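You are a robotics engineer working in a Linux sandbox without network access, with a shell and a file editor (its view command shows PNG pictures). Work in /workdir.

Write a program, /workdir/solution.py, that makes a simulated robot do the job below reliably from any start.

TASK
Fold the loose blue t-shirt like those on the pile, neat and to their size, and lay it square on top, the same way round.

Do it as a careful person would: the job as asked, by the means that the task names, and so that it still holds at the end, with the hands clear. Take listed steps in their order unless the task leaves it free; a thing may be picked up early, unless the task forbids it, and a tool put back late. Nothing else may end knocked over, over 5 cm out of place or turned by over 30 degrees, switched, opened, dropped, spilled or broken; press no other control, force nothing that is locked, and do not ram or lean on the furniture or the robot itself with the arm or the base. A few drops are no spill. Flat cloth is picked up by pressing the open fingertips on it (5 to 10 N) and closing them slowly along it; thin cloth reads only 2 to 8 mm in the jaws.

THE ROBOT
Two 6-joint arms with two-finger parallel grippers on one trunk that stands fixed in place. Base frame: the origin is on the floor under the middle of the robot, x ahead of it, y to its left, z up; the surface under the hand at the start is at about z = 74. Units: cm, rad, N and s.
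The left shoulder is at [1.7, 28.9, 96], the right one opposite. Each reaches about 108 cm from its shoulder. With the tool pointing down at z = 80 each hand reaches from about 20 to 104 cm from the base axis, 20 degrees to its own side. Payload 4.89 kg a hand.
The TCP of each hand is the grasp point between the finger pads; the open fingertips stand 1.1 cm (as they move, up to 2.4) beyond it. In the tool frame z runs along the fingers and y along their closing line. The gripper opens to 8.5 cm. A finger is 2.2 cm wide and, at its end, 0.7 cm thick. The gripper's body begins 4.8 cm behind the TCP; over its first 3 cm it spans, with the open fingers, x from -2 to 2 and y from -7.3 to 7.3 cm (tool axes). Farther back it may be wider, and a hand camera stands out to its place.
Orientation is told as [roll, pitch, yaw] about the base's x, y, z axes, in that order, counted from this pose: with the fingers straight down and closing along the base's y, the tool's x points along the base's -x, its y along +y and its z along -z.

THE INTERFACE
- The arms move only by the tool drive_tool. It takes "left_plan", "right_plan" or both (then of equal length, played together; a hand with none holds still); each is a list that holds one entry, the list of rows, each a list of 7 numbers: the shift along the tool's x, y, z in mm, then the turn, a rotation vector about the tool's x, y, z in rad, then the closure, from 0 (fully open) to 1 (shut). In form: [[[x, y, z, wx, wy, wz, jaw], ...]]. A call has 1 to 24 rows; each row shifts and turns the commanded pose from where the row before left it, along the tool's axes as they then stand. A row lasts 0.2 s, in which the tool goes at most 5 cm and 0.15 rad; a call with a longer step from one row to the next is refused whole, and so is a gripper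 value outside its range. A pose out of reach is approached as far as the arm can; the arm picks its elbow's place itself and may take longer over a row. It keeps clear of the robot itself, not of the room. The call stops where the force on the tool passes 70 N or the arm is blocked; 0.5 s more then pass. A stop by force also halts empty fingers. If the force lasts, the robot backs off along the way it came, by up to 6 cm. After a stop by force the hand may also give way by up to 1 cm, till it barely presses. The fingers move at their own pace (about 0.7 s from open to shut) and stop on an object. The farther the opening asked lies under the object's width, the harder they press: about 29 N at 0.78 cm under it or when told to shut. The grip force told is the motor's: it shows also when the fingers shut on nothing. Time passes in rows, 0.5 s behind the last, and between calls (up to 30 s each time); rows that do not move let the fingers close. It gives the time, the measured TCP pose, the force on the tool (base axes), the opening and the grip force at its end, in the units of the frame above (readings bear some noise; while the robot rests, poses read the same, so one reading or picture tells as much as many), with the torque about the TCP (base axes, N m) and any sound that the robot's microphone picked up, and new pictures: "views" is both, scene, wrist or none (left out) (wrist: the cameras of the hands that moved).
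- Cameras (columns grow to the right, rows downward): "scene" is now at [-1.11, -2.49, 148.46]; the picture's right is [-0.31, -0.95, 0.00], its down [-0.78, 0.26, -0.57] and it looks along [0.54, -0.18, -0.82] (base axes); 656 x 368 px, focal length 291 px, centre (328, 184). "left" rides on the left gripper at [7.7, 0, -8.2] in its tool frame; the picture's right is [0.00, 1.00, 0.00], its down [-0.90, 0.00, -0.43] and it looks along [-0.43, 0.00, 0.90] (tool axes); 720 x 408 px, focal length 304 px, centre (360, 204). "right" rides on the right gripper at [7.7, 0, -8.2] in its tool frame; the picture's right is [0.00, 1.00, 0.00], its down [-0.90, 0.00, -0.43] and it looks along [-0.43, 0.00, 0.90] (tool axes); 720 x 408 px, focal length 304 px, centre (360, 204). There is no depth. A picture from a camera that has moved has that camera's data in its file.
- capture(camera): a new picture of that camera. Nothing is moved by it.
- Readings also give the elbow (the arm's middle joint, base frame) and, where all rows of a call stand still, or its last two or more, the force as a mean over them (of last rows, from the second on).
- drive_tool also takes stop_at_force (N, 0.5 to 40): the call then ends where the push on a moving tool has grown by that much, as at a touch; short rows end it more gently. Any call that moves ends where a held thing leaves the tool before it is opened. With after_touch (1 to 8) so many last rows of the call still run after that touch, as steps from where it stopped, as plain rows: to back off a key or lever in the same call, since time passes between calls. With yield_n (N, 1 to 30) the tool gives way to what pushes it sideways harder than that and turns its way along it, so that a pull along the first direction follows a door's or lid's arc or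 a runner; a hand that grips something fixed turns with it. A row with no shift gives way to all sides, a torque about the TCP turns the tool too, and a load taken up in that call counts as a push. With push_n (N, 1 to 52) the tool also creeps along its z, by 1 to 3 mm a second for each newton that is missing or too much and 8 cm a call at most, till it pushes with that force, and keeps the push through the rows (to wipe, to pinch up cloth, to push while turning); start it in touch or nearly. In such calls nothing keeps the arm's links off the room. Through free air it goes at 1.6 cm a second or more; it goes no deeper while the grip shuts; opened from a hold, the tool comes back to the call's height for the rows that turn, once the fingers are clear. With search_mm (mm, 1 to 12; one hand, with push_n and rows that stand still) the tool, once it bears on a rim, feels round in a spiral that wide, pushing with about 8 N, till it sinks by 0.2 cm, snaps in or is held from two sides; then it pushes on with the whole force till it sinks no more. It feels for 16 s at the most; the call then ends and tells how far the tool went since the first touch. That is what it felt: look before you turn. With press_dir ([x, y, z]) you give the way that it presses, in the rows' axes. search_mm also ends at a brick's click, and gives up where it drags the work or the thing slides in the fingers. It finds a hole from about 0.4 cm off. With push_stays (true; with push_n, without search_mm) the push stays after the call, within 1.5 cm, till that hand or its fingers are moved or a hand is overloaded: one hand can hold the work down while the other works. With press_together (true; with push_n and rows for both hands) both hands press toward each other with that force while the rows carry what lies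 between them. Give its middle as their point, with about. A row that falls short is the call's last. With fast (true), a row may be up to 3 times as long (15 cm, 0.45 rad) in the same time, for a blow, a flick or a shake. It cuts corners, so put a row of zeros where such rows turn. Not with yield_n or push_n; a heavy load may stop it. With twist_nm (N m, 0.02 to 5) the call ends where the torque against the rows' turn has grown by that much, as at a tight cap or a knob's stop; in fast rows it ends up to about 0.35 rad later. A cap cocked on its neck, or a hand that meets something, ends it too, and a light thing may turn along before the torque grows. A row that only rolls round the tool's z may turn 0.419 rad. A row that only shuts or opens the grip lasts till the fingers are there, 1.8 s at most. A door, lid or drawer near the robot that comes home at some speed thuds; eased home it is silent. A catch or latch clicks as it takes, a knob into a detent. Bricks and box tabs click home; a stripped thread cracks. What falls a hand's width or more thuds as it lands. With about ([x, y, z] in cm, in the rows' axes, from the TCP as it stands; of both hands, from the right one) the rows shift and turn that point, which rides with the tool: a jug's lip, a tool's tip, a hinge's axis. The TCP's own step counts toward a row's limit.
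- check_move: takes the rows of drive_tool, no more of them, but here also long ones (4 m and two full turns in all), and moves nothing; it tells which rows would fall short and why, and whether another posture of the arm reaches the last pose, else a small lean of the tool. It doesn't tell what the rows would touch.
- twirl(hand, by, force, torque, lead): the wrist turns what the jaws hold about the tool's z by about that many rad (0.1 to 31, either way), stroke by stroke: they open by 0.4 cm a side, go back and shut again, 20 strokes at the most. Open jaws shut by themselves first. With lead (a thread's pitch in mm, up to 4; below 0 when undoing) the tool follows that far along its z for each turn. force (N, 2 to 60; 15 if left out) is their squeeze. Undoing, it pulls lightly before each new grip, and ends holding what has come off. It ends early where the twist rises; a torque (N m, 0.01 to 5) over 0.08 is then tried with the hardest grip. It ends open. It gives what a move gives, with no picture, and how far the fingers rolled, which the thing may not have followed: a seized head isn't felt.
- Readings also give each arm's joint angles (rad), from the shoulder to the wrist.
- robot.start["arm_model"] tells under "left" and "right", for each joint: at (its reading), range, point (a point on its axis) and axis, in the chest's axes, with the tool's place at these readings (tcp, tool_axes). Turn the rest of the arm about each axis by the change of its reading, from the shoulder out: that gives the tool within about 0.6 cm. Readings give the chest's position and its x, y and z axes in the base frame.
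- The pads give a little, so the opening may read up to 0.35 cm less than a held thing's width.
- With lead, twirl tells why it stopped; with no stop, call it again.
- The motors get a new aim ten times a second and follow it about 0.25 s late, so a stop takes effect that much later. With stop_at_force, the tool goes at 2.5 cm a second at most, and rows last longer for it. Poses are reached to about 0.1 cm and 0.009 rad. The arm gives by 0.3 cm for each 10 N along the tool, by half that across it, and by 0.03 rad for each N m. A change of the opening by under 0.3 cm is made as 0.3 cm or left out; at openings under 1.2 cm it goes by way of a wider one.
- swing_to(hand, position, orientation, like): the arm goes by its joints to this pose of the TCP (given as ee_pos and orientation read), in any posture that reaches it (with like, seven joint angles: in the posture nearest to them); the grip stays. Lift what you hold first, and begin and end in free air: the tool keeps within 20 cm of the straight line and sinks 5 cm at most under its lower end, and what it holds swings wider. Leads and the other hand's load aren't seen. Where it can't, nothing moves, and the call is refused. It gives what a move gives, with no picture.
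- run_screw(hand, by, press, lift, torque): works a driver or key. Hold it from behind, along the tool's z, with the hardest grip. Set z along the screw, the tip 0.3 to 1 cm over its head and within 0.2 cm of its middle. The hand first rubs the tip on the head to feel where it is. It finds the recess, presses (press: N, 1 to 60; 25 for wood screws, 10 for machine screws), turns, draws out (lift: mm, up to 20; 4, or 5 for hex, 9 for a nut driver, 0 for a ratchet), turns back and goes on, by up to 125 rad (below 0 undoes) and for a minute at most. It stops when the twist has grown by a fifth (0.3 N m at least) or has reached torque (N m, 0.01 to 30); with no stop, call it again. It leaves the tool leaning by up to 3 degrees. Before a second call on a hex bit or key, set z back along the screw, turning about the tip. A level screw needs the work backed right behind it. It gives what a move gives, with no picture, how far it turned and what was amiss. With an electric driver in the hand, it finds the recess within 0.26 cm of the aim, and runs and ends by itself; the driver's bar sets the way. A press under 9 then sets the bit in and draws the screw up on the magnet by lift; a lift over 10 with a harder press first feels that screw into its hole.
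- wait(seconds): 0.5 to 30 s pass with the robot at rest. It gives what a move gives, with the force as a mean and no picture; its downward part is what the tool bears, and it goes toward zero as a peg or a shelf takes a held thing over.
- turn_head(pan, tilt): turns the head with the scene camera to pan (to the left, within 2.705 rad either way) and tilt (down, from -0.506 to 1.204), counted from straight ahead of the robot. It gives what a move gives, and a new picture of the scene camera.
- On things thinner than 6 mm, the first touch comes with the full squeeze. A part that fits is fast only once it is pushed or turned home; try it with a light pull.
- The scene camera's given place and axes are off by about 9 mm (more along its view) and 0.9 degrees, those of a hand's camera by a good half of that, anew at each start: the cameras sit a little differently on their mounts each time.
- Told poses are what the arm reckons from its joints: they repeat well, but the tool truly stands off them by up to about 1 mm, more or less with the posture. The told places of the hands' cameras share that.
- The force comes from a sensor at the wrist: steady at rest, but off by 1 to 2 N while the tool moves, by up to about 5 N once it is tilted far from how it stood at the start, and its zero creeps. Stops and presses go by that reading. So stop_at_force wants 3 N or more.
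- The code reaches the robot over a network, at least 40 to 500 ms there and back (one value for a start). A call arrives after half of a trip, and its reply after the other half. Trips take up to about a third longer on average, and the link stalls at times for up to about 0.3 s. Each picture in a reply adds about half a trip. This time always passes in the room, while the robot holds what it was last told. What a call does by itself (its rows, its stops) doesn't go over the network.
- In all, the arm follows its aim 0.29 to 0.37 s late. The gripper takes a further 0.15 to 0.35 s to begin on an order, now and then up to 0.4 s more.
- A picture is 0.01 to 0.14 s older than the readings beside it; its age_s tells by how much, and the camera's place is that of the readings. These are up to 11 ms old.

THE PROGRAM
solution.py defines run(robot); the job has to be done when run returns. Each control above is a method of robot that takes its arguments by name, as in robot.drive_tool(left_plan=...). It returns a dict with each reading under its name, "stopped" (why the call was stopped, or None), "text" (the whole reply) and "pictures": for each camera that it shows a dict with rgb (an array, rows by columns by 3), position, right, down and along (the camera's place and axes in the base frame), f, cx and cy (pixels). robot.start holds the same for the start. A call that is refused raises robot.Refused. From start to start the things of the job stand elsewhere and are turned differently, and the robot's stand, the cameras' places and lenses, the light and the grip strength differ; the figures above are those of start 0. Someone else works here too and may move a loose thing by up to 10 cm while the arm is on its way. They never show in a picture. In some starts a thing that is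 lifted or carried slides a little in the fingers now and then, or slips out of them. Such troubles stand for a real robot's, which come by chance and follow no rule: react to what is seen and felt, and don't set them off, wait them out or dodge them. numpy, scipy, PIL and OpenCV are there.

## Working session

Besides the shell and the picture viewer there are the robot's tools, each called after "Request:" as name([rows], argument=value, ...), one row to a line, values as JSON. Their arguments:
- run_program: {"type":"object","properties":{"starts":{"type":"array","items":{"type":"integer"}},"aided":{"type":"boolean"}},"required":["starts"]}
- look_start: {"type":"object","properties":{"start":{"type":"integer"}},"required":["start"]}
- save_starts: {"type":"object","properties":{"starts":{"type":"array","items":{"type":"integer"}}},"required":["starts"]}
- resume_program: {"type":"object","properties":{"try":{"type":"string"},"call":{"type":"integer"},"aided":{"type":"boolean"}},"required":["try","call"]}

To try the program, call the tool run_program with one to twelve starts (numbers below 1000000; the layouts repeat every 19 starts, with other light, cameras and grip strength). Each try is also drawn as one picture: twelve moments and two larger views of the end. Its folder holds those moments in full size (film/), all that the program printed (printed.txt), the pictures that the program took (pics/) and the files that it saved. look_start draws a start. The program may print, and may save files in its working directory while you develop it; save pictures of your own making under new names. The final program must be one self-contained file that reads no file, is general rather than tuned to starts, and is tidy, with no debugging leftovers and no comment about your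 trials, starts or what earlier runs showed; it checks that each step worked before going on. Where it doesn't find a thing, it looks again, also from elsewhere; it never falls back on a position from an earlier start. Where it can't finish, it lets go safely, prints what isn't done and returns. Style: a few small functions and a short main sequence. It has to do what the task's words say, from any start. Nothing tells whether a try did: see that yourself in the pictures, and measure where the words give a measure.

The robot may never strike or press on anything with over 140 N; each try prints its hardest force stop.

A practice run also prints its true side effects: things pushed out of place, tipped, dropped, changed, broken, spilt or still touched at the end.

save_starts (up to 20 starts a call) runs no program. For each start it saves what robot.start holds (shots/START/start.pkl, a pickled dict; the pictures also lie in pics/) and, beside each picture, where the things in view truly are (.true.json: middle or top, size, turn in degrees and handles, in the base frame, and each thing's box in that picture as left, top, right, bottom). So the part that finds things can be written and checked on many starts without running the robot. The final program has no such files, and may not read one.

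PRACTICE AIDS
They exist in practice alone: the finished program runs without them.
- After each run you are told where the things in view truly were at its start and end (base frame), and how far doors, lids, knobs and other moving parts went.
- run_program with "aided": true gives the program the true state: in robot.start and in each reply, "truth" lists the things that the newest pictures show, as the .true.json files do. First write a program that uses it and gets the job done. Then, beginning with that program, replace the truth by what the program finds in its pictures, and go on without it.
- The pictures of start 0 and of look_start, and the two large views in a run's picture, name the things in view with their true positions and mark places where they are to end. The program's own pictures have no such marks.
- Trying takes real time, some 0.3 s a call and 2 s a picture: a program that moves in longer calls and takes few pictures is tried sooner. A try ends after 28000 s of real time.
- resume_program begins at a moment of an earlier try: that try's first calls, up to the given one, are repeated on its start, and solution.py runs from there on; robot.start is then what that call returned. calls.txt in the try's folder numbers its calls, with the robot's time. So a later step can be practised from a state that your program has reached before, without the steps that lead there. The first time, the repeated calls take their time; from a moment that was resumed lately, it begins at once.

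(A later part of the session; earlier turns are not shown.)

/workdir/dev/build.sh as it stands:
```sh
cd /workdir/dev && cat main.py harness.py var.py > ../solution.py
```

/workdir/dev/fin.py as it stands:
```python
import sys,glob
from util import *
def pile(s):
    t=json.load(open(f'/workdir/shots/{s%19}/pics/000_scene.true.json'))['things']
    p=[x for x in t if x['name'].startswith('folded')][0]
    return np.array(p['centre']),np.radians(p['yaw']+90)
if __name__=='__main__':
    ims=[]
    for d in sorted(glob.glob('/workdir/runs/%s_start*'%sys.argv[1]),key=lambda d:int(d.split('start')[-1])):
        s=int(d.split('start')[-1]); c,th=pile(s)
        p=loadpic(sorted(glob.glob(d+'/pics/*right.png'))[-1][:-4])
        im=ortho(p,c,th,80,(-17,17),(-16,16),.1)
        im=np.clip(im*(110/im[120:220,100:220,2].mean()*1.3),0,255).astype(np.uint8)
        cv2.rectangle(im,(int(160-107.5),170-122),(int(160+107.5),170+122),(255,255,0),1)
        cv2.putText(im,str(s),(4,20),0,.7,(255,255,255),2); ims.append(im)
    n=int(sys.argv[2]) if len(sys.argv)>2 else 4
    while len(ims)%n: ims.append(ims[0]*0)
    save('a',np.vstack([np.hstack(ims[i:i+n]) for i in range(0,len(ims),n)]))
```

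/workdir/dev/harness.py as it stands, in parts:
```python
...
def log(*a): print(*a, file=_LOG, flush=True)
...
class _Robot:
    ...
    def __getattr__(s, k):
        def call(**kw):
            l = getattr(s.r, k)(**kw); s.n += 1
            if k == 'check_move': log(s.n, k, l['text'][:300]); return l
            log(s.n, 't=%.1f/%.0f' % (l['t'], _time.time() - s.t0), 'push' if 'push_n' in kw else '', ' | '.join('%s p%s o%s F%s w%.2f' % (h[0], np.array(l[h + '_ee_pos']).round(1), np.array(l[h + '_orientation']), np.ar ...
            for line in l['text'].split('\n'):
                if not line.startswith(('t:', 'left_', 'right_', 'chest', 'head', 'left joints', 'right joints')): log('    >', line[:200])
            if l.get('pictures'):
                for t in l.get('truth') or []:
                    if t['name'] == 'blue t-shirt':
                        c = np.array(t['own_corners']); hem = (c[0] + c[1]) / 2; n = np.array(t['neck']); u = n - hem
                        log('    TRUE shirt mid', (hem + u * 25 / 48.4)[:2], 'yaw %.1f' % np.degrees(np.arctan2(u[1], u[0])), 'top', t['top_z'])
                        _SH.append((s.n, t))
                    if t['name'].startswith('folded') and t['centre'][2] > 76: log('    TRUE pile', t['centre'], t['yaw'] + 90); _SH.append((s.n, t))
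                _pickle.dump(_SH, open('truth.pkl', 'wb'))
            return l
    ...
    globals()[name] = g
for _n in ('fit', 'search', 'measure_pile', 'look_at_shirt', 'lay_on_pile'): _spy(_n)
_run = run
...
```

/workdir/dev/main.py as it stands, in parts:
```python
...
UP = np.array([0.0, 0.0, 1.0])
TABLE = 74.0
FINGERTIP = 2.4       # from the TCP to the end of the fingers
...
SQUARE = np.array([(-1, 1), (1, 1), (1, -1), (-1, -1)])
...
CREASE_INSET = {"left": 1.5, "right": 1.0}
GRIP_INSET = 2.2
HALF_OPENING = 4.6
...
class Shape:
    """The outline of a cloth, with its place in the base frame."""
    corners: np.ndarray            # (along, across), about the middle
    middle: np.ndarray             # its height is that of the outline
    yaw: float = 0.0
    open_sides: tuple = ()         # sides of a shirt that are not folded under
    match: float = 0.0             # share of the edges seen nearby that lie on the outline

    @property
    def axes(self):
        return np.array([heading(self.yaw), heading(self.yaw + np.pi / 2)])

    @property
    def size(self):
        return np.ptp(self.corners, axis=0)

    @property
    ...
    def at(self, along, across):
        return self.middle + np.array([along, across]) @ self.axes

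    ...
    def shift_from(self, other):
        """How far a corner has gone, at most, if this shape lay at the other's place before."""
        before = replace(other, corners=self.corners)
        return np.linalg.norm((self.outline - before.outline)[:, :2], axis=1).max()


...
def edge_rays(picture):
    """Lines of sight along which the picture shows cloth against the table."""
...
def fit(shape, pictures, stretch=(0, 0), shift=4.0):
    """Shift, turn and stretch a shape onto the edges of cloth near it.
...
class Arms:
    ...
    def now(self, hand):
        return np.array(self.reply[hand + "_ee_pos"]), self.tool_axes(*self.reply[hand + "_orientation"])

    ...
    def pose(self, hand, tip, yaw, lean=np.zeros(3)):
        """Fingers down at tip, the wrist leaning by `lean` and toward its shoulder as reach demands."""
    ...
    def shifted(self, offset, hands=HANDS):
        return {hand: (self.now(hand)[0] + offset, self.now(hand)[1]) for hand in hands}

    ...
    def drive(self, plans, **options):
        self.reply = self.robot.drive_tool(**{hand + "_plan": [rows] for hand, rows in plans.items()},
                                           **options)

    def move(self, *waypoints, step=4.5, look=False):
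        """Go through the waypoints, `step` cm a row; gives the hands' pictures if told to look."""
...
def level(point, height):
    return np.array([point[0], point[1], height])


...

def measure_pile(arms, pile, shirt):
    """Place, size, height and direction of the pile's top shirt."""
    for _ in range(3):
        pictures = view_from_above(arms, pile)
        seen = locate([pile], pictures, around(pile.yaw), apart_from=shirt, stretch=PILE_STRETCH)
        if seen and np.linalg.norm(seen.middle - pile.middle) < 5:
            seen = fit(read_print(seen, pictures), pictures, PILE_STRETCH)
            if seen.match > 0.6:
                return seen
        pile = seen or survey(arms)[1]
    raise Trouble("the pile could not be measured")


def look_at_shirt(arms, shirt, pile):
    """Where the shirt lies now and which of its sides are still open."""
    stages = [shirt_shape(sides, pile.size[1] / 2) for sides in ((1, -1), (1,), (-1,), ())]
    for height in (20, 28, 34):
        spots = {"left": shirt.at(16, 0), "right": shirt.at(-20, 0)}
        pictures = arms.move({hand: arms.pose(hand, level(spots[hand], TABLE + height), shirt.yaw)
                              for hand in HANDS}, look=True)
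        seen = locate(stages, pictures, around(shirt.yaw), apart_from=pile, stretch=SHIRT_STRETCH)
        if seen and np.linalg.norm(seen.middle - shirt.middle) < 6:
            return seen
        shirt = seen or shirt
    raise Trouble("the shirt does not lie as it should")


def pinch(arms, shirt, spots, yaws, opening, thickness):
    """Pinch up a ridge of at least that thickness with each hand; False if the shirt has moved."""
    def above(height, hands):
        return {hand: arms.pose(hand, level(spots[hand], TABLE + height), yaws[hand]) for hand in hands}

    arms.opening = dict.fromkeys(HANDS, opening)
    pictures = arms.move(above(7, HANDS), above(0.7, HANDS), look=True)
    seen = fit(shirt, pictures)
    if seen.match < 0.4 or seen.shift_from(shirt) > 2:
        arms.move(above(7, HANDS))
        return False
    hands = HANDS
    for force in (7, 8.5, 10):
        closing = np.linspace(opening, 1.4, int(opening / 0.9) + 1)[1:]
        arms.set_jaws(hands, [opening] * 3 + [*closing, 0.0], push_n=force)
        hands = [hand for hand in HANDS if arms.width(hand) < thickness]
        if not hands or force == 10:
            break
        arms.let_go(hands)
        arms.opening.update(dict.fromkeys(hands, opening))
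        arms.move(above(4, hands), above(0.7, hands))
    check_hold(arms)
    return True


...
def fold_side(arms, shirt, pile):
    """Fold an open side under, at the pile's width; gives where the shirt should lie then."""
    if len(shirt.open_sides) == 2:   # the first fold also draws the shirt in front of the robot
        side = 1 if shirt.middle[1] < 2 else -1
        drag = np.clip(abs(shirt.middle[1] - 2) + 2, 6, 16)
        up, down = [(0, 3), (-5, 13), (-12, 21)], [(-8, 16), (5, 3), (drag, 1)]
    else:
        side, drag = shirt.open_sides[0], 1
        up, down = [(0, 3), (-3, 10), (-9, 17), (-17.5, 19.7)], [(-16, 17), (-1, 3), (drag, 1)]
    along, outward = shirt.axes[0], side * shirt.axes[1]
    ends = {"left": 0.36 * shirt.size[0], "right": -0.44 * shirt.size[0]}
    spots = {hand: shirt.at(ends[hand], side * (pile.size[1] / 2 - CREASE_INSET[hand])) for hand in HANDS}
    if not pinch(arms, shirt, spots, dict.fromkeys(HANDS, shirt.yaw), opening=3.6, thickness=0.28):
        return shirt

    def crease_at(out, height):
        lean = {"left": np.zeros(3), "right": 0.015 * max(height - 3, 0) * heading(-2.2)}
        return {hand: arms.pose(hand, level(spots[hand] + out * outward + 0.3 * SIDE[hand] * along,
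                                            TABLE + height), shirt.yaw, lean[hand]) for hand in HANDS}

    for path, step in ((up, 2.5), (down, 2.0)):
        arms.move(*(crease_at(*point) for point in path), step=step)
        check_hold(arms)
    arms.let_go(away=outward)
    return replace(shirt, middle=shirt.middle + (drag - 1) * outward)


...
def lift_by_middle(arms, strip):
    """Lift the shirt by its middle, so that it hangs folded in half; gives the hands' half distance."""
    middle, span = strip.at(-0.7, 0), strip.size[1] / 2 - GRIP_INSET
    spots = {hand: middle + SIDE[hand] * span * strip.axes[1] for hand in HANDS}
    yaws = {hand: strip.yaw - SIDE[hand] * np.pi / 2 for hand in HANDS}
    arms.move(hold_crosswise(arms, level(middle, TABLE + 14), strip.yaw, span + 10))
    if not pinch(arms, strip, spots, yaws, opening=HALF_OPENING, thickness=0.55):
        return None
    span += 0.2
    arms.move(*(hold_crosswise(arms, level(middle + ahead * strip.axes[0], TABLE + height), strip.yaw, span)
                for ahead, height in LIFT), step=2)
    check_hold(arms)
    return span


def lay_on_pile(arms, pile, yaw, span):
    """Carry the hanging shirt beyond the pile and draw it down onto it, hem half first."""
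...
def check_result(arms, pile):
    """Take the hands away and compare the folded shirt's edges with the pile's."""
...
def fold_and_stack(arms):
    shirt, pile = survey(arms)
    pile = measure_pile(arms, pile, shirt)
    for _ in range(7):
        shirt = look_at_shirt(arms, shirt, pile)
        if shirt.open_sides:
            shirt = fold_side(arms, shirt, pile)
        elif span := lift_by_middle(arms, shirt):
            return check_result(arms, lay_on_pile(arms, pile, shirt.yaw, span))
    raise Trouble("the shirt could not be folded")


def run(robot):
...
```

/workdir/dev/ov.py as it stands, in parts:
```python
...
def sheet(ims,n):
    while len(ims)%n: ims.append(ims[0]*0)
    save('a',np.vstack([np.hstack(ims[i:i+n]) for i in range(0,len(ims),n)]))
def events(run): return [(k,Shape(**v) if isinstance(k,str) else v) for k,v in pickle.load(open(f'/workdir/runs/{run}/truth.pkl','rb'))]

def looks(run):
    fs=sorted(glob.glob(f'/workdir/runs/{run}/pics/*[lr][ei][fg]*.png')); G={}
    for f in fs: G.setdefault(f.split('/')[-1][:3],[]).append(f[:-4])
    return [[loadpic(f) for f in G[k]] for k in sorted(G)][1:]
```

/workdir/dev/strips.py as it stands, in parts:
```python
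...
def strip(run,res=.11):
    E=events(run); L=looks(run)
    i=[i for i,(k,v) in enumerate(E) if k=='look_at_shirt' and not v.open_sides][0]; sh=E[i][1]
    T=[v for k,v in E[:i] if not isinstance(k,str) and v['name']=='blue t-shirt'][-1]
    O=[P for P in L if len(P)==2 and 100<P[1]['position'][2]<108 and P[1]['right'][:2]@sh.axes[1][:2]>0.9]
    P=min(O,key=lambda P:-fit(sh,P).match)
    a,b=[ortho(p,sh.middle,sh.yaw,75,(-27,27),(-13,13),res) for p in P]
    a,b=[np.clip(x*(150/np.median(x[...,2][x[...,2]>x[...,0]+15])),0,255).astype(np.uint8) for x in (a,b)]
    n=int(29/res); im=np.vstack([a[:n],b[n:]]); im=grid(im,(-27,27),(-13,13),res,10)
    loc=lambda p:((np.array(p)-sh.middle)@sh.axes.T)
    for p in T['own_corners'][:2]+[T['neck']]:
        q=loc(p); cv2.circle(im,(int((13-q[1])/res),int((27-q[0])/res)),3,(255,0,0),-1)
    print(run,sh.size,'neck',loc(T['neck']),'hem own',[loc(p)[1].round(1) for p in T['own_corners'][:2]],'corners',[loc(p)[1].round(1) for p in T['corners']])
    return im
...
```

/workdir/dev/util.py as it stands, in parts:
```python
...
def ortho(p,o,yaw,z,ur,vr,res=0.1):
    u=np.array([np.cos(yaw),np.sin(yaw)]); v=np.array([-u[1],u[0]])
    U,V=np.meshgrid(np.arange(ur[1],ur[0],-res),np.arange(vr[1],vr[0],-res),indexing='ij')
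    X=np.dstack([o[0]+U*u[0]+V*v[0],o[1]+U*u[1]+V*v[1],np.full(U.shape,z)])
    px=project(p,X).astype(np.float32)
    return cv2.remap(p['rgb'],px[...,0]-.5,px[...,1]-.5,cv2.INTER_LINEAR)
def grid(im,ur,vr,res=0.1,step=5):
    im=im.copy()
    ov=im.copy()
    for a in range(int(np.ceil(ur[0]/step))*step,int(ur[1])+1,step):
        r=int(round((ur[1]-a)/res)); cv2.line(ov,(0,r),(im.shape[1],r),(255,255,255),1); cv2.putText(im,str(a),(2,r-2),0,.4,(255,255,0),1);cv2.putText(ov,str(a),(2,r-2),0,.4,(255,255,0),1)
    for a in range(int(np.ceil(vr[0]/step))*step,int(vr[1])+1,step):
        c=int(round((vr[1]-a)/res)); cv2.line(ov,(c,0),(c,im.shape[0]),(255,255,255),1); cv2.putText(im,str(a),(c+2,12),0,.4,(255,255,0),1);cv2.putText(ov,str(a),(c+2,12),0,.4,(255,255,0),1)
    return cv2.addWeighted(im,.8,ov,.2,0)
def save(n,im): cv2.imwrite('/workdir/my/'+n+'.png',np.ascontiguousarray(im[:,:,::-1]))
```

View /workdir/my/a.png

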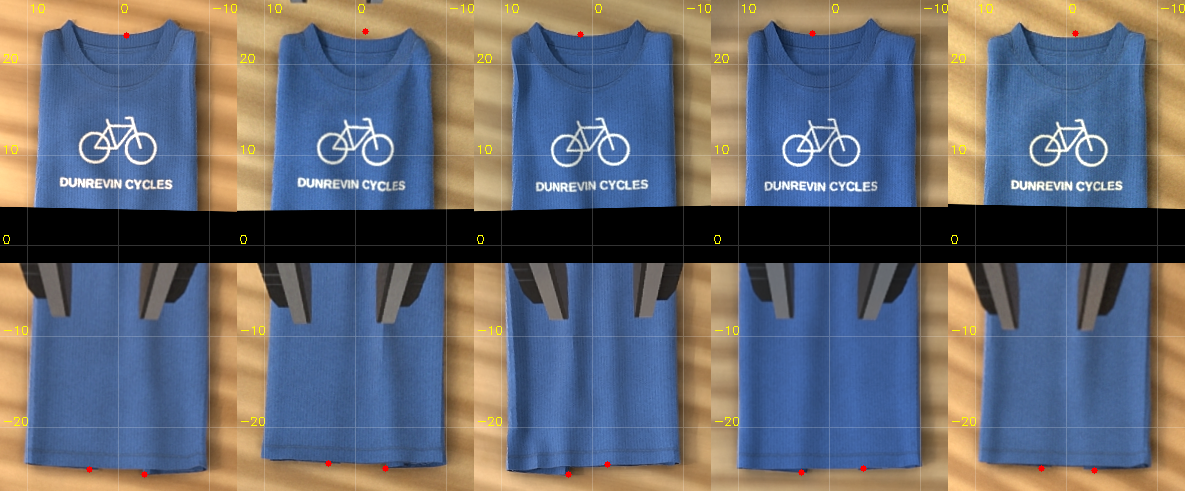

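```bash
cd /workdir/dev && python - <<'EOF'
s=open('main.py').read()
s=s.replace('''    match: float = 0.0             # share of the edges seen nearby that lie on the outline
''','''    match: float = 0.0             # share of the edges seen nearby that lie on the outline
    doubted: bool = False          # it seemed to have moved as the hands came down
''')
s=s.replace('''def measure_pile(arms, pile, shirt):''','''def touch_top(arms, pile):
    """The height of the pile, by a light touch in its middle."""
    above = {"right": arms.pose("right", pile.middle + 3 * UP, 0)}
    arms.move(above)
    arms.drive({"right": [[0, 0, 3, 0, 0, 0, 1]] * 20}, stop_at_force=3)
    height = arms.now("right")[0][2] - FINGERTIP if arms.reply["stopped"] else None
    arms.move(above, arms.shifted(18 * UP, ["right"]))
    return height


def measure_pile(arms, pile, shirt):''')
s=s.replace('''            if seen.match > 0.6:
                return seen
''','''            height = seen.match > 0.6 and touch_top(arms, seen)
            if height and height > TABLE + 1:
                return replace(seen, middle=level(seen.middle, height))
''')
s=s.replace('''        if seen and np.linalg.norm(seen.middle - shirt.middle) < 6:
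            return seen
''','''        if seen and np.linalg.norm(seen.middle - shirt.middle) < 6:
            return replace(seen, doubted=shirt.doubted and seen.shift_from(shirt) < 1)
''')
s=s.replace('''    seen = fit(shirt, pictures)
    if seen.match < 0.4 or seen.shift_from(shirt) > 2:
''','''    seen = fit(shirt, pictures, shift=0.3)
    if not shirt.doubted and (seen.match < 0.8 or np.linalg.norm(seen.middle - shirt.middle) > 0.9):
''')
s=s.replace('''thickness=0.28):
        return shirt
''','''thickness=0.28):
        return replace(shirt, doubted=True)
''')
s=s.replace("return replace(shirt, middle=shirt.middle + (drag - 1) * outward)","return replace(shirt, middle=shirt.middle + (drag - 1) * outward, doubted=False)")
s=s.replace('''            return check_result(arms, lay_on_pile(arms, pile, shirt.yaw, span))
''','''            return check_result(arms, lay_on_pile(arms, pile, shirt.yaw, span))
        else:
            shirt = replace(shirt, doubted=True)
''')
s=s.replace("strip.at(-0.7, 0)","strip.at(-0.3, 0)")
s=s.replace("for _ in range(7):\n        shirt = look","for _ in range(9):\n        shirt = look")
open('main.py','w').write(s)
s=open('harness.py').read()
s=s.replace("'look_at_shirt', 'lay_on_pile')","'look_at_shirt', 'lay_on_pile', 'touch_top', 'read_print')")
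open('harness.py','w').write(s)
import json
C={k:[x for x in json.load(open(f'/workdir/shots/{k}/pics/000_scene.true.json'))['things'] if x['name']=='blue t-shirt'][0]['centre'][:2] for k in range(19)}
open('lay_id.py','w').write('_C=%r\n'%C+'''def layout(robot):
    c=[x for x in robot.start['truth'] if x['name']=='blue t-shirt'][0]['centre']
    return min(_C,key=lambda k:np.hypot(_C[k][0]-c[0],_C[k][1]-c[1]))
''')
EOF
cat > var.py <<'EOF'
def variant(robot):
    global GRIP_INSET, HALF_OPENING
    order=[1,3,4,5,6,7,8,10,14,15,16,17]; i=order.index(layout(robot))
    CREASE_INSET['right']=(1.0,1.8)[i%2]; GRIP_INSET=(2.2,1.6)[i//2%2]; HALF_OPENING=(4.4,5.4)[(i//4+i//2+i)%2]
    log('VAR',CREASE_INSET['right'],GRIP_INSET,HALF_OPENING)
EOF
echo 'cd /workdir/dev && cat main.py harness.py lay_id.py var.py > ../solution.py && python -m py_compile ../solution.py' > build.sh && sh build.sh; python -c "print([209+k for k in [1,3,4,5,6,7,8,10,14,15,16,17]])"
```

```text
[210, 212, 213, 214, 215, 216, 217, 219, 223, 224, 225, 226]
```

Request:
run_program(starts=[210,212,213,214,215,216,217,219,223,224,225,226], aided=true)

```text
start 210: the program ran to its end; ended at 125 s after 38 calls; force stops 0; side effects: none; picture: runs/010_start210/film.png
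truly, at the start (base frame, cm): blue t-shirt middle [56.3, -4.0, 74.2], its own corners (two of the hem, then the upper outer ends) [[27.1, 8.5, 74.2], [34.6, -27.2, 74.3], [74.3, -28.3, 74.3], [63.0, 25.5, 74.3]], the middle of its top edge [78.2, 0.6, 74.2], 100% lying open; folded blue t-shirt middle [41.0, -47.1, 77.1], turned -100.0 degrees; folded blue t-shirt middle [42.0, -47.5, 75.0], turned -103.0 degrees; puncture caddy middle [44.0, 48.5, 75.5], turned -90.0 degrees
truly, at the end (base frame, cm): blue t-shirt middle [42.0, -47.1, 79.7], its own corners (two of the hem, then the upper outer ends) [[54.8, -40.9, 78.5], [49.4, -58.1, 78.5], [48.0, -43.5, 80.5], [46.5, -50.7, 79.3]], the middle of its top edge [53.2, -50.0, 77.9], 27% lying open; folded blue t-shirt middle [41.0, -47.1, 77.1], turned -100.0 degrees; folded blue t-shirt middle [42.0, -47.5, 75.0], turned -103.0 degrees
Done: the shirt lies folded on the pile, its edges within 1.5 cm of the pile's.

start 212: the program ran to its end; ended at 104 s after 33 calls; force stops 0; side effects: none; picture: runs/010_start212/film.png
truly, at the start (base frame, cm): blue t-shirt middle [57.0, -10.9, 74.2], its own corners (two of the hem, then the upper outer ends) [[28.8, 3.7, 74.2], [33.7, -32.4, 74.3], [73.2, -36.4, 74.3], [65.9, 18.0, 74.3]], the middle of its top edge [79.2, -7.9, 74.2], 100% lying open; folded blue t-shirt middle [52.7, -49.5, 77.1], turned -89.0 degrees; folded blue t-shirt middle [53.5, -49.0, 75.0], turned -92.0 degrees; puncture caddy middle [44.0, 43.5, 75.5], turned -90.0 degrees
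truly, at the end (base frame, cm): blue t-shirt middle [51.7, -49.2, 79.6], its own corners (two of the hem, then the upper outer ends) [[62.4, -45.7, 78.8], [62.5, -56.1, 78.6], [56.2, -45.3, 81.3], [56.8, -53.3, 79.1]], the middle of its top edge [63.2, -48.5, 78.5], 26% lying open; folded blue t-shirt middle [52.7, -49.5, 77.1], turned -89.0 degrees; folded blue t-shirt middle [53.5, -49.0, 75.0], turned -92.0 degrees
Done: the shirt lies folded on the pile, its edges within 0.6 cm of the pile's.

start 213: the program ran to its end; ended at 111 s after 33 calls; force stops 0; side effects: none; picture: runs/010_start213/film.png
truly, at the start (base frame, cm): blue t-shirt middle [57.6, 2.0, 74.2], its own corners (two of the hem, then the upper outer ends) [[27.1, 11.0, 74.2], [38.7, -23.5, 74.3], [78.3, -20.0, 74.2], [60.9, 32.0, 74.3]], the middle of its top edge [78.8, 9.1, 74.2], 100% lying open; folded blue t-shirt middle [49.3, -45.3, 77.1], turned -58.0 degrees; folded blue t-shirt middle [49.8, -44.4, 75.0], turned -61.0 degrees; puncture caddy middle [44.0, 48.5, 75.5], turned -90.0 degrees
truly, at the end (base frame, cm): blue t-shirt middle [48.6, -46.0, 79.5], its own corners (two of the hem, then the upper outer ends) [[55.0, -34.3, 78.7], [60.9, -44.9, 78.6], [52.1, -42.2, 78.6], [55.2, -46.4, 79.5]], the middle of its top edge [59.1, -40.6, 78.8], 27% lying open; folded blue t-shirt middle [49.3, -45.3, 77.1], turned -58.0 degrees; folded blue t-shirt middle [49.8, -44.4, 75.0], turned -61.0 degrees
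Done: the shirt lies folded on the pile, its edges within 1.1 cm of the pile's.

start 214: the program ran to its end; ended at 110 s after 33 calls; force stops 0; side effects: none; picture: runs/010_start214/film.png
truly, at the start (base frame, cm): blue t-shirt middle [54.3, 10.9, 74.2], its own corners (two of the hem, then the upper outer ends) [[28.6, 29.5, 74.2], [28.1, -7.0, 74.3], [66.6, -16.7, 74.3], [67.4, 38.1, 74.3]], the middle of its top edge [76.7, 10.6, 74.2], 100% lying open; folded blue t-shirt middle [50.5, -39.5, 77.1], turned -65.0 degrees; folded blue t-shirt middle [51.2, -38.7, 75.0], turned -67.0 degrees; puncture caddy middle [44.0, 58.5, 75.5], turned -90.0 degrees
truly, at the end (base frame, cm): blue t-shirt middle [50.3, -40.3, 79.6], its own corners (two of the hem, then the upper outer ends) [[57.3, -33.1, 79.7], [62.4, -42.6, 78.6], [54.0, -37.5, 78.9], [57.5, -40.7, 80.4]], the middle of its top edge [61.5, -35.8, 78.3], 27% lying open; folded blue t-shirt middle [50.5, -39.5, 77.1], turned -65.0 degrees; folded blue t-shirt middle [51.2, -38.7, 75.0], turned -67.0 degrees
Done: the shirt lies folded on the pile, its edges within 0.9 cm of the pile's.

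start 215: the program ran to its end; ended at 118 s after 33 calls; force stops 0; side effects: none; picture: runs/010_start215/film.png
truly, at the start (base frame, cm): blue t-shirt middle [58.7, 3.6, 74.2], its own corners (two of the hem, then the upper outer ends) [[30.2, 17.5, 74.2], [35.9, -18.5, 74.3], [75.5, -21.5, 74.3], [66.9, 32.7, 74.3]], the middle of its top edge [80.8, 7.1, 74.2], 100% lying open; folded blue t-shirt middle [44.2, -47.2, 77.1], turned -99.0 degrees; puncture caddy middle [44.0, 48.5, 75.5], turned -90.0 degrees; folded blue t-shirt middle [45.1, -47.6, 75.0], turned -102.0 degrees; caddy leaflet middle [78.8, 60.0, 87.3], turned -90.0 degrees
truly, at the end (base frame, cm): blue t-shirt middle [43.8, -46.5, 79.6], its own corners (two of the hem, then the upper outer ends) [[55.3, -42.2, 79.5], [53.1, -53.5, 78.8], [47.7, -45.5, 78.6], [46.6, -49.5, 79.6]], the middle of its top edge [55.3, -48.6, 78.4], 27% lying open; folded blue t-shirt middle [44.1, -47.2, 77.1], turned -99.0 degrees; folded blue t-shirt middle [45.1, -47.6, 75.0], turned -102.0 degrees
Done: the shirt lies folded on the pile, its edges within 1.2 cm of the pile's.

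start 216: the program ran to its end; ended at 108 s after 33 calls; force stops 0; side effects: none; picture: runs/010_start216/film.png
truly, at the start (base frame, cm): blue t-shirt middle [51.7, -5.6, 74.2], its own corners (two of the hem, then the upper outer ends) [[24.5, 10.7, 74.2], [27.1, -25.7, 74.3], [66.4, -32.1, 74.3], [62.3, 22.7, 74.3]], the middle of its top edge [74.0, -4.0, 74.2], 100% lying open; puncture caddy middle [44.0, 48.5, 75.5], turned -90.0 degrees; folded blue t-shirt middle [43.2, -47.0, 77.1], turned -94.0 degrees; folded blue t-shirt middle [44.1, -47.0, 75.0], turned -96.0 degrees; caddy leaflet middle [78.9, 60.0, 87.3], turned -90.0 degrees
truly, at the end (base frame, cm): blue t-shirt middle [42.6, -47.6, 79.5], its own corners (two of the hem, then the upper outer ends) [[53.5, -46.2, 79.0], [50.4, -53.4, 81.2], [47.5, -44.3, 79.6], [48.8, -52.3, 79.2]], the middle of its top edge [53.9, -50.1, 78.4], 27% lying open; folded blue t-shirt middle [43.2, -47.0, 77.1], turned -94.0 degrees; folded blue t-shirt middle [44.1, -47.0, 75.0], turned -96.0 degrees
Done: the shirt lies folded on the pile, its edges within 0.7 cm of the pile's.

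start 217: the program ran to its end; ended at 113 s after 32 calls; force stops 0; side effects: none; picture: runs/010_start217/film.png
truly, at the start (base frame, cm): blue t-shirt middle [55.8, 1.4, 74.2], its own corners (two of the hem, then the upper outer ends) [[28.3, 17.2, 74.2], [31.6, -19.1, 74.3], [70.9, -24.8, 74.3], [65.9, 29.9, 74.3]], the middle of its top edge [78.1, 3.4, 74.2], 100% lying open; folded blue t-shirt middle [52.6, -43.3, 77.1], turned -116.0 degrees; folded blue t-shirt middle [53.6, -42.9, 75.0], turned -119.0 degrees; puncture caddy middle [44.0, 53.5, 75.5], turned -90.0 degrees
truly, at the end (base frame, cm): blue t-shirt middle [51.8, -42.8, 79.4], its own corners (two of the hem, then the upper outer ends) [[64.2, -43.9, 78.4], [54.9, -56.5, 79.6], [58.4, -40.7, 80.1], [54.5, -45.3, 78.6]], the middle of its top edge [62.9, -48.2, 78.3], 30% lying open; folded blue t-shirt middle [52.6, -43.3, 77.1], turned -116.0 degrees; folded blue t-shirt middle [53.6, -42.9, 75.0], turned -119.0 degrees
Not done: a move was stopped: stopped in row 7 (right hand): the arm was blocked; the commanded pose is now the measured one.

start 219: the program ran to its end; ended at 109 s after 33 calls; force stops 0; side effects: none; picture: runs/010_start219/film.png
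truly, at the start (base frame, cm): blue t-shirt middle [59.6, 0.0, 74.2], its own corners (two of the hem, then the upper outer ends) [[30.9, 13.6, 74.2], [37.1, -22.4, 74.3], [76.7, -25.0, 74.3], [67.5, 29.1, 74.3]], the middle of its top edge [81.7, 3.7, 74.2], 100% lying open; folded blue t-shirt middle [41.2, -40.5, 77.1], turned -90.0 degrees; folded blue t-shirt middle [42.1, -40.2, 75.0], turned -93.0 degrees; puncture caddy middle [44.0, 48.5, 75.5], turned -90.0 degrees
truly, at the end (base frame, cm): blue t-shirt middle [39.8, -40.2, 79.4], its own corners (two of the hem, then the upper outer ends) [[50.3, -35.8, 78.8], [49.7, -44.8, 78.9], [45.3, -35.3, 79.5], [45.6, -41.9, 78.6]], the middle of its top edge [52.4, -40.9, 78.3], 28% lying open; folded blue t-shirt middle [41.2, -40.5, 77.1], turned -90.0 degrees; folded blue t-shirt middle [42.1, -40.2, 75.0], turned -93.0 degrees
Done: the shirt lies folded on the pile, its edges within 1.9 cm of the pile's.

start 223: the program ran to its end; ended at 65 s after 22 calls; force stops 0; side effects: none; picture: runs/010_start223/film.png
truly, at the start (base frame, cm): blue t-shirt middle [66.7, 9.5, 74.2], its own corners (two of the hem, then the upper outer ends) [[41.4, 28.6, 74.2], [40.1, -7.8, 74.3], [78.4, -18.4, 74.3], [80.3, 36.4, 74.3]], the middle of its top edge [89.1, 8.7, 74.2], 100% lying open; folded blue t-shirt middle [58.3, -40.6, 77.1], turned -85.0 degrees; folded blue t-shirt middle [59.5, -39.8, 75.0], turned -87.0 degrees; puncture caddy middle [54.0, 58.5, 75.5], turned -90.0 degrees; caddy leaflet middle [88.9, 70.0, 87.3], turned -90.0 degrees
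truly, at the end (base frame, cm): blue t-shirt middle [66.4, 0.9, 74.7], its own corners (two of the hem, then the upper outer ends) [[40.4, 7.6, 74.2], [40.9, -0.2, 74.1], [79.1, 7.3, 74.1], [77.1, -4.9, 74.5]], the middle of its top edge [88.5, -0.6, 74.2], 53% lying open
Not done: a hand could not reach its place.
The hands are not clear: a hand could not reach its place.

start 224: the program ran to its end; ended at 114 s after 34 calls; force stops 0; side effects: none; picture: runs/010_start224/film.png
truly, at the start (base frame, cm): blue t-shirt middle [60.3, 0.5, 74.2], its own corners (two of the hem, then the upper outer ends) [[29.2, 6.8, 74.2], [43.8, -26.6, 74.3], [82.9, -19.7, 74.3], [61.0, 30.7, 74.3]], the middle of its top edge [80.9, 9.4, 74.2], 100% lying open; puncture caddy middle [44.0, 48.5, 75.5], turned -90.0 degrees; folded blue t-shirt middle [38.7, -48.5, 77.1], turned -88.0 degrees; folded blue t-shirt middle [39.6, -48.0, 75.0], turned -91.0 degrees
truly, at the end (base frame, cm): blue t-shirt middle [38.5, -49.2, 79.4], its own corners (two of the hem, then the upper outer ends) [[47.3, -46.1, 80.0], [48.0, -56.3, 79.1], [44.5, -43.0, 79.8], [45.1, -51.3, 78.7]], the middle of its top edge [50.0, -51.3, 78.3], 26% lying open; folded blue t-shirt middle [38.7, -48.5, 77.1], turned -88.0 degrees; folded blue t-shirt middle [39.6, -48.0, 75.0], turned -91.0 degrees
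Done: the shirt lies folded on the pile, its edges within 1.1 cm of the pile's.

start 225: the program ran to its end; ended at 124 s after 34 calls; force stops 0; side effects: none; picture: runs/010_start225/film.png
truly, at the start (base frame, cm): blue t-shirt middle [58.0, 1.3, 74.2], its own corners (two of the hem, then the upper outer ends) [[27.0, 7.9, 74.2], [41.3, -25.7, 74.3], [80.5, -19.0, 74.2], [58.9, 31.5, 74.3]], the middle of its top edge [78.6, 10.1, 74.2], 100% lying open; folded blue t-shirt middle [40.0, -46.2, 77.1], turned -87.0 degrees; folded blue t-shirt middle [41.0, -45.6, 75.0], turned -90.0 degrees; puncture caddy middle [44.0, 48.5, 75.5], turned -90.0 degrees
truly, at the end (base frame, cm): blue t-shirt middle [38.6, -46.1, 79.4], its own corners (two of the hem, then the upper outer ends) [[50.3, -38.8, 79.0], [49.9, -52.0, 79.5], [42.4, -40.4, 80.6], [42.7, -47.2, 78.7]], the middle of its top edge [50.3, -46.5, 78.8], 28% lying open; folded blue t-shirt middle [40.0, -46.2, 77.1], turned -87.0 degrees; folded blue t-shirt middle [41.0, -45.6, 75.0], turned -90.0 degrees
Done: the shirt lies folded on the pile, its edges within 1.4 cm of the pile's.

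start 226: the program ran to its end; ended at 101 s after 32 calls; force stops 0; side effects: none; picture: runs/010_start226/film.png
truly, at the start (base frame, cm): blue t-shirt middle [50.6, -1.8, 74.2], its own corners (two of the hem, then the upper outer ends) [[23.1, 14.0, 74.2], [26.4, -22.3, 74.3], [65.7, -28.0, 74.3], [60.7, 26.7, 74.3]], the middle of its top edge [72.9, 0.2, 74.2], 100% lying open; folded blue t-shirt middle [45.3, -53.1, 77.1], turned -78.0 degrees; folded blue t-shirt middle [46.4, -51.9, 75.0], turned -80.0 degrees; puncture caddy middle [44.0, 48.5, 75.5], turned -90.0 degrees; caddy leaflet middle [78.8, 60.0, 87.3], turned -90.0 degrees
truly, at the end (base frame, cm): blue t-shirt middle [45.1, -53.3, 79.5], its own corners (two of the hem, then the upper outer ends) [[54.1, -48.3, 79.1], [55.5, -56.0, 80.3], [51.9, -51.5, 80.3], [51.3, -53.6, 78.6]], the middle of its top edge [56.2, -52.0, 78.6], 27% lying open; folded blue t-shirt middle [45.3, -53.1, 77.1], turned -78.0 degrees; folded blue t-shirt middle [46.4, -51.9, 75.0], turned -80.0 degrees
Not done: a move was stopped: stopped in row 6 (right hand): the arm was blocked; the commanded pose is now the measured one.
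The hands are not clear: a hand could not reach its place.
```

```bash
cd /workdir/dev && for s in 217 223 226; do echo == $s; grep -E '^[0-9]+ t=|>' ../runs/010_start$s/log.txt | tail -9 | cut -c1-190; done; grep -h -E 'touch_top|read_print' ../runs/010*/log.txt | sed -E 's/.*mid\[ *[-0-9.]+ +[-0-9.]+ +([0-9.]+).*/\1/; s/ +touch_top (.{5}).*/\1;/' | tr '\n' ' '
cat > stats.py <<'EOF'
from ov import *
from fin import pile as tp
import re
def corrected(run):
    E=events(run); txt=open(f'/workdir/runs/{run}/log.txt').read()
    d=float(re.findall(r'touch_top ([\d.]+)',txt)[-1])-0.45-[v for k,v in E if k=='read_print'][-1].middle[2]
    L=looks(run); P=[x[0] for x in L[-2:] if len(x)==1]
    return [dict(p,position=p['position']-p['along']*d) for p in P],E,txt
def final(run,res=.1):
    s=int(run.split('start')[-1]); c,th=tp(s); P,E,txt=corrected(run)
    fr=Shape(SQUARE*(12.2,10.75),np.array([*c[:2],80.]),th); loc=lambda p:(np.array(p)-fr.middle)@fr.axes.T
    T=[v for k,v in E if not isinstance(k,str) and v['name']=='blue t-shirt'][-1]
    w=[re.findall(r'w([\d.]+)',l) for l in txt.split('\n') if ' push ' in l]
    line='%d/%-2d %s hem %s neck %s top %.1f w %s'%(s,s%19,txt.split('\n')[0][4:] if txt.startswith('VAR') else '',' '.join('(%.1f,%.1f)'%tuple(loc(p)) for p in T['own_corners'][:2]),'(%.1f,%.1f)'%tuple(loc(T['neck'])),T['top_z'],' '.join('/'.join(x[1:] for x in y) for y in w))
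    if len(P)<2: print(line); return None
    X=np.vstack([p['position']+(r:=edge_rays(p))*(80-p['position'][2])/r[:,2:] for p in P]); q=loc(X); q=q[(abs(q)<17).all(1)]
    wid=lambda a,b:np.ptp(np.percentile(q[(q[:,0]>a)&(q[:,0]<b),1],[3,97]))
    print(line,'| u %.1f %.1f v %.1f %.1f wfold %.1f wcollar %.1f'%(*np.percentile(q[:,0],[1,99.5]),*np.percentile(q[:,1],[.5,99.5]),wid(-10.5,-7),wid(4,9)))
    ims=[ortho(p,c,th,81,(-15,16),(-14,14),res) for p in P]
    g=[(abs(x[:100].astype(int)[...,2]-x[:100,:,0])<12).sum() for x in ims]; im=ims[int(np.argmin(g))]
    h,w=im.shape[:2]; im=np.clip(im*(160/im[h//3:2*h//3,w//3:2*w//3,2].mean()),0,255).astype(np.uint8)
    cv2.rectangle(im,(int((14-10.75)/res),int((16-12.2)/res)),(int((14+10.75)/res),int((16+12.2)/res)),(255,255,0),1)
    cv2.putText(im,'%d/%d'%(s,s%19),(4,20),0,.6,(255,255,255),2); return im
if __name__=='__main__':
    runs=sorted([d.split('/')[-1] for d in glob.glob('/workdir/runs/%s_start*'%sys.argv[1])],key=lambda d:int(d.split('start')[-1]))
    ims=[x for x in map(final,runs) if x is not None]
    sheet(ims,min(6,len(ims)) if len(ims)!=9 and len(ims)!=10 else 5)
EOF
echo; python stats.py 010
```

```text
== 217
30 t=109.6/1007  l p[ 63.6 -34.1  99.5] o[ 0.3  -0.23 -2.1 ] F[-0. -0. -0.] w0.00 | r p[ 52.  -56.2  99.8] o[ 0.09 -0.02  1.08] F[ 0. -0. -0.] w0.00
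    > the right forearm leant on something, up to 30 N
    > stops so far: 1
    > stopped in row 7 (right hand): the arm was blocked; the commanded pose is now the measured one
31 t=111.5/1008  l p[ 63.6 -34.1  99.5] o[ 0.3  -0.23 -2.1 ] F[-0. -0. -1.] w2.48 | r p[ 52.  -56.2  99.8] o[ 0.09 -0.03  1.08] F[-0. -0. -0.] w2.48
    > stops so far: 1
32 t=113.2/1009  l p[ 63.4 -34.  106.6] o[ 0.3  -0.23 -2.1 ] F[ 0. -0. -1.] w2.48 | r p[ 52.  -56.2 108.7] o[ 0.09 -0.03  1.08] F[-0.  1. -1.] w2.48
    > left hand out of reach, approached as far as the arm can: row 5 (row 5: joint 3 at its end (1 is at the shoulder); short by 1.9 cm and 0.0 rad)
    > stops so far: 1
== 223
16 t=50.9/403 push l p[83.7  6.6 76.7] o[ 0.   -0.   -0.07] F[-2.  0.  7.] w0.44 | r p[44.2 10.1 76.6] o[ 0.   -0.   -0.07] F[ 1. -1.  6.] w0.40
17 t=55.2/446  l p[ 82.4 -10.3  95.7] o[-0.11 -0.17 -0.06] F[-2.  1. -0.] w0.40 | r p[42.2 -7.9 95.7] o[ 0.21 -0.13 -0.09] F[-0.  0. -1.] w0.24
18 t=59.8/495  l p[83.8  7.7 77.5] o[ 0.01  0.   -0.07] F[-2.  0.  0.] w0.40 | r p[44.  11.  77.5] o[ 0.   -0.01 -0.07] F[ 0. -1.  0.] w0.24
19 t=61.3/513  l p[83.8  7.7 77.5] o[ 0.01  0.   -0.07] F[-1.  0.  0.] w2.52 | r p[44.  11.  77.5] o[ 0.   -0.01 -0.07] F[-1. -1.  0.] w2.56
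20 t=62.8/521  l p[84.   9.8 84.5] o[ 0.01 -0.   -0.07] F[-1.  0. -1.] w2.52 | r p[44.1 13.1 83.2] o[ 0.   -0.01 -0.07] F[-1. -0. -0.] w2.56
    > right hand out of reach, approached as far as the arm can: row 4 (row 4: the arm would meet the other arm; short by 1.2 cm and 0.0 rad)
21 t=63.9/522  l p[84.   9.8 84.4] o[ 0.01  0.   -0.07] F[-1.  0. -1.] w2.52 | r p[44.1 13.1 83.2] o[ 0.   -0.01 -0.07] F[-0. -0. -0.] w2.56
22 t=65.0/524  l p[84.   9.8 87.5] o[ 0.01  0.   -0.07] F[-1.  0. -0.] w2.52 | r p[44.1 13.  85.3] o[ 0.   -0.01 -0.07] F[-0. -0. -1.] w2.56
    > right hand out of reach, approached as far as the arm can: row 2 (row 2: the arm would meet the other arm; short by 0.9 cm and 0.0 rad)
== 226
    > the right forearm leant on something, up to 34 N
    > stops so far: 1
    > stopped in row 6 (right hand): the arm was blocked; the commanded pose is now the measured one
31 t=99.6/911  l p[ 48.  -40.3  98.7] o[-0.08 -0.27 -1.38] F[ 0.  0. -0.] w2.48 | r p[ 52.4 -64.9  99. ] o[ 0.12 -0.03  1.75] F[-1.  0. -0.] w2.48
    > stops so far: 1
32 t=101.1/913  l p[ 48.  -40.2 105.1] o[-0.08 -0.27 -1.38] F[-0. -1. -1.] w2.48 | r p[ 52.3 -64.9 106. ] o[ 0.12 -0.03  1.75] F[-0. -1. -1.] w2.48
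    > left hand out of reach, approached as far as the arm can: row 4 (row 4: joint 3 at its end (1 is at the shoulder); short by 0.7 cm and 0.0 rad)
    > the right forearm leant on something, up to 5 N
    > stops so far: 1
77.2 78.05; 77.3 78.11; 77.7 77.77; 78.1 78.03; 78.2 77.64; 76.8     touch_top 78.1 76.8 78.13; 77.6 78.08; 76.8     touch_top 78.0 76.5 78.08; 77.3 77.75; 76.2     touch_top 78.1 
210/1  1.0 2.2 4.4 hem (12.5,8.5) (10.2,-9.4) neck (12.5,-0.7) top 81.8 w .51/.57 .68/.59 .65/.68 | u -11.7 13.0 v -11.3 11.4 wfold 19.0 wcollar 22.8
212/3  1.8 2.2 5.4 hem (9.8,3.5) (9.7,-6.9) neck (10.5,0.7) top 81.8 w .68/.47 .44/.40 .68/.72 | u -11.8 12.1 v -11.0 11.1 wfold 19.3 wcollar 22.1
213/4  1.0 1.6 5.4 hem (10.7,6.3) (10.0,-5.8) neck (10.8,-1.2) top 81.8 w .51/.47 .44/.47 .72/.76 | u -12.0 12.4 v -11.1 11.4 wfold 19.1 wcollar 22.5
214/5  1.8 1.6 4.4 hem (8.9,2.9) (9.5,-7.8) neck (11.5,-1.3) top 81.8 w .52/.48 .56/.56 .68/.72 | u -11.7 12.6 v -11.7 10.4 wfold 19.2 wcollar 21.9
215/6  1.0 2.2 5.4 hem (10.3,6.7) (9.9,-4.8) neck (11.3,0.4) top 81.9 w .65/.59 .56/.52 .72/.85 | u -10.7 13.2 v -9.5 12.2 wfold 19.7 wcollar 21.7
216/7  1.8 2.2 4.4 hem (10.2,1.5) (7.6,-5.9) neck (10.9,-2.3) top 82.6 w .68/.36 .48/.53 .80/.65 | u -12.1 12.9 v -12.5 9.7 wfold 19.7 wcollar 22.1
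217/8  1.0 1.6 4.4 hem (12.7,3.9) (11.3,-8.1) neck (14.7,2.0) top 105.5 w .43/.49 .52/.49 .76/.68
219/10 1.8 1.6 5.4 hem (9.1,4.7) (8.5,-4.3) neck (11.2,-0.4) top 81.4 w .44/.28 .40/.48 .64/.72 | u -13.7 11.9 v -10.2 11.6 wfold 19.3 wcollar 21.9
223/14 1.0 2.2 4.4 hem (-12.0,59.1) (-14.1,40.9) neck (33.3,35.1) top 75.9 w .40/.44 .44/.40
224/15 1.8 2.2 5.4 hem (8.7,2.1) (9.0,-8.1) neck (11.2,-3.2) top 81.8 w .49/.49 .46/.49 .76/.72 | u -11.7 13.2 v -12.7 10.2 wfold 18.7 wcollar 22.9
225/16 1.0 1.6 5.4 hem (10.7,6.9) (9.6,-6.3) neck (10.3,-0.8) top 81.7 w .47/.53 .31/.47 .78/.78 | u -12.4 11.6 v -11.5 11.1 wfold 20.0 wcollar 22.6
226/17 1.8 1.6 4.4 hem (11.9,2.2) (11.0,-4.9) neck (14.9,-0.5) top 105.6 w .76/.55 .65/.60 .65/.79
```

View /workdir/my/a.png

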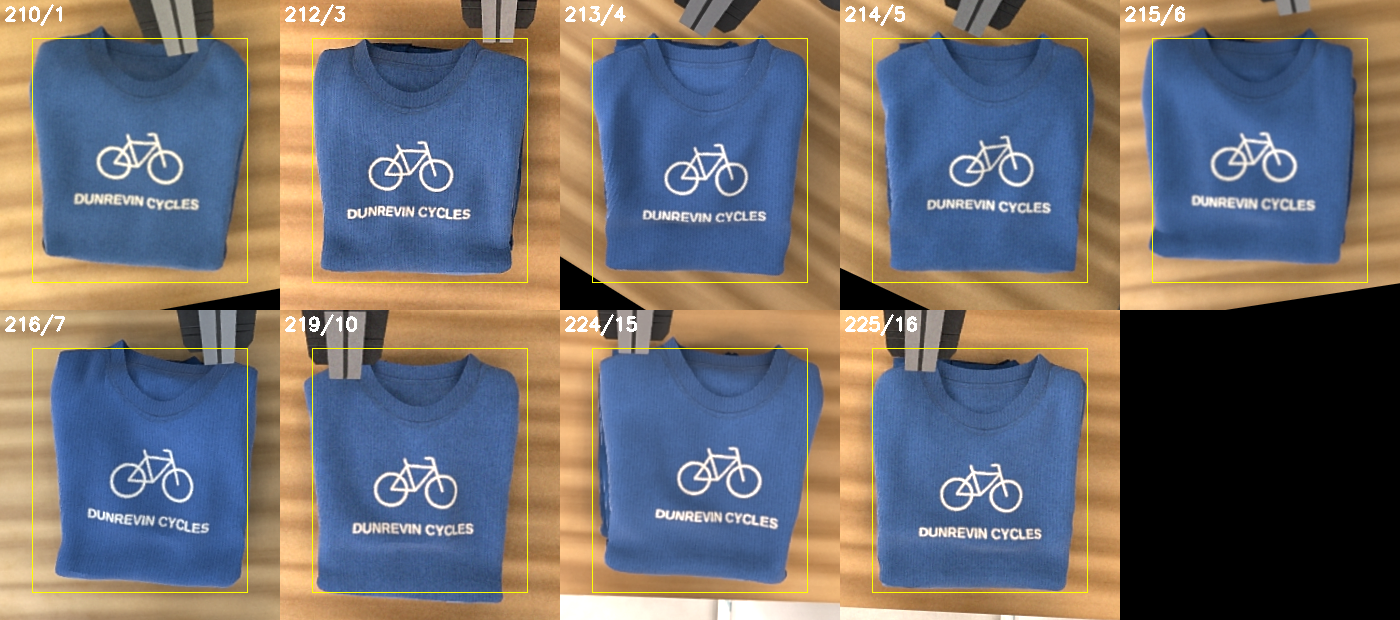

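```bash
cd /workdir/dev && ls ../runs/010_start217/film; grep -E '^[0-9]+ t=|>' ../runs/010_start217/log.txt | tail -13 | head -5 | cut -c1-190;  grep -E '^[0-9]+ t=|>' ../runs/010_start226/log.txt | tail -14 | head -5| cut -c1-190; grep -l leant ../runs/*/log.txt; python - <<'EOF'
from ov import *
from util import grid
ims=[]
for s in (217,226,212):
    P=looks(f'010_start{s}')[0][1]
    im=ortho(P,(0,0),0,74,(15,105),(-105,-20),.25); ims.append(grid(np.clip(im*1.3,0,255).astype(np.uint8),(15,105),(-105,-20),.25,10))
f=sorted(glob.glob('/workdir/runs/010_start217/film/*.png'))
im=cv2.imread(f[-4])[...,::-1]; ims.append(cv2.resize(im,(640,360)))
save('a',np.hstack(ims))
EOF
```

```text
00_0s.png
01_6s.png
02_18s.png
03_31s.png
04_39s.png
05_56s.png
06_65s.png
07_77s.png
08_87s.png
09_98s.png
10_111s.png
11_113s.png
26 t=97.8/916  l p[ 66.6 -41.  105.4] o[ 0.72 -0.32 -2.18] F[-1. -2. -1.] w0.68 | r p[ 60.1 -56.6 105.8] o[-0.01 -0.    1.08] F[ 0.  2. -0.] w0.65
27 t=102.6/970  l p[ 48.7 -31.2  81.7] o[-0.41 -0.25 -2.01] F[ 1. -2.  4.] w0.59 | r p[ 40.2 -46.4  81.9] o[ 0.35 -0.09  1.06] F[3. 1. 2.] w0.65
28 t=104.9/996  l p[ 48.7 -31.2  81.7] o[-0.41 -0.25 -2.01] F[-0.  2.  2.] w2.52 | r p[ 40.1 -46.4  81.8] o[ 0.35 -0.09  1.06] F[-0.  0.  1.] w2.52
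29 t=106.7/1005  l p[ 46.8 -30.3  90.5] o[-0.41 -0.24 -2.01] F[-1.  1. -0.] w2.52 | r p[ 38.3 -45.4  90.8] o[ 0.35 -0.09  1.06] F[ 0.  0. -2.] w2.52
30 t=109.6/1007  l p[ 63.6 -34.1  99.5] o[ 0.3  -0.23 -2.1 ] F[-0. -0. -0.] w0.00 | r p[ 52.  -56.2  99.8] o[ 0.09 -0.02  1.08] F[ 0. -0. -0.] w0.00
26 t=86.4/771  l p[ 56.2 -42.4 105.3] o[ 0.22 -0.52 -1.46] F[ 0. -0. -1.] w0.60 | r p[ 59.9 -59.2 106. ] o[-0.    0.01  1.75] F[-1.  1. -1.] w0.76
27 t=91.2/848  l p[ 35.6 -46.9  81.6] o[-0.5  -0.24 -1.33] F[2. 1. 4.] w0.55 | r p[ 38.  -63.4  81.8] o[ 0.35 -0.1   1.73] F[1. 1. 2.] w0.76
28 t=94.2/892  l p[ 35.7 -46.9  81.8] o[-0.5  -0.23 -1.33] F[-1. -0.  2.] w2.48 | r p[ 38.  -63.4  81.8] o[ 0.35 -0.1   1.73] F[-1.  0.  2.] w2.44
29 t=95.8/907  l p[ 33.5 -47.3  90.4] o[-0.5  -0.23 -1.33] F[-1. -1. -0.] w2.44 | r p[ 36.  -63.8  90.7] o[ 0.35 -0.1   1.73] F[-1.  0.  0.] w2.48
30 t=97.6/909  l p[ 48.2 -40.2  99. ] o[-0.08 -0.27 -1.38] F[-0.  1.  0.] w0.00 | r p[ 52.4 -64.8  99. ] o[ 0.12 -0.03  1.75] F[-1.  0. -0.] w0.00
../runs/010_start217/log.txt
../runs/010_start226/log.txt
```

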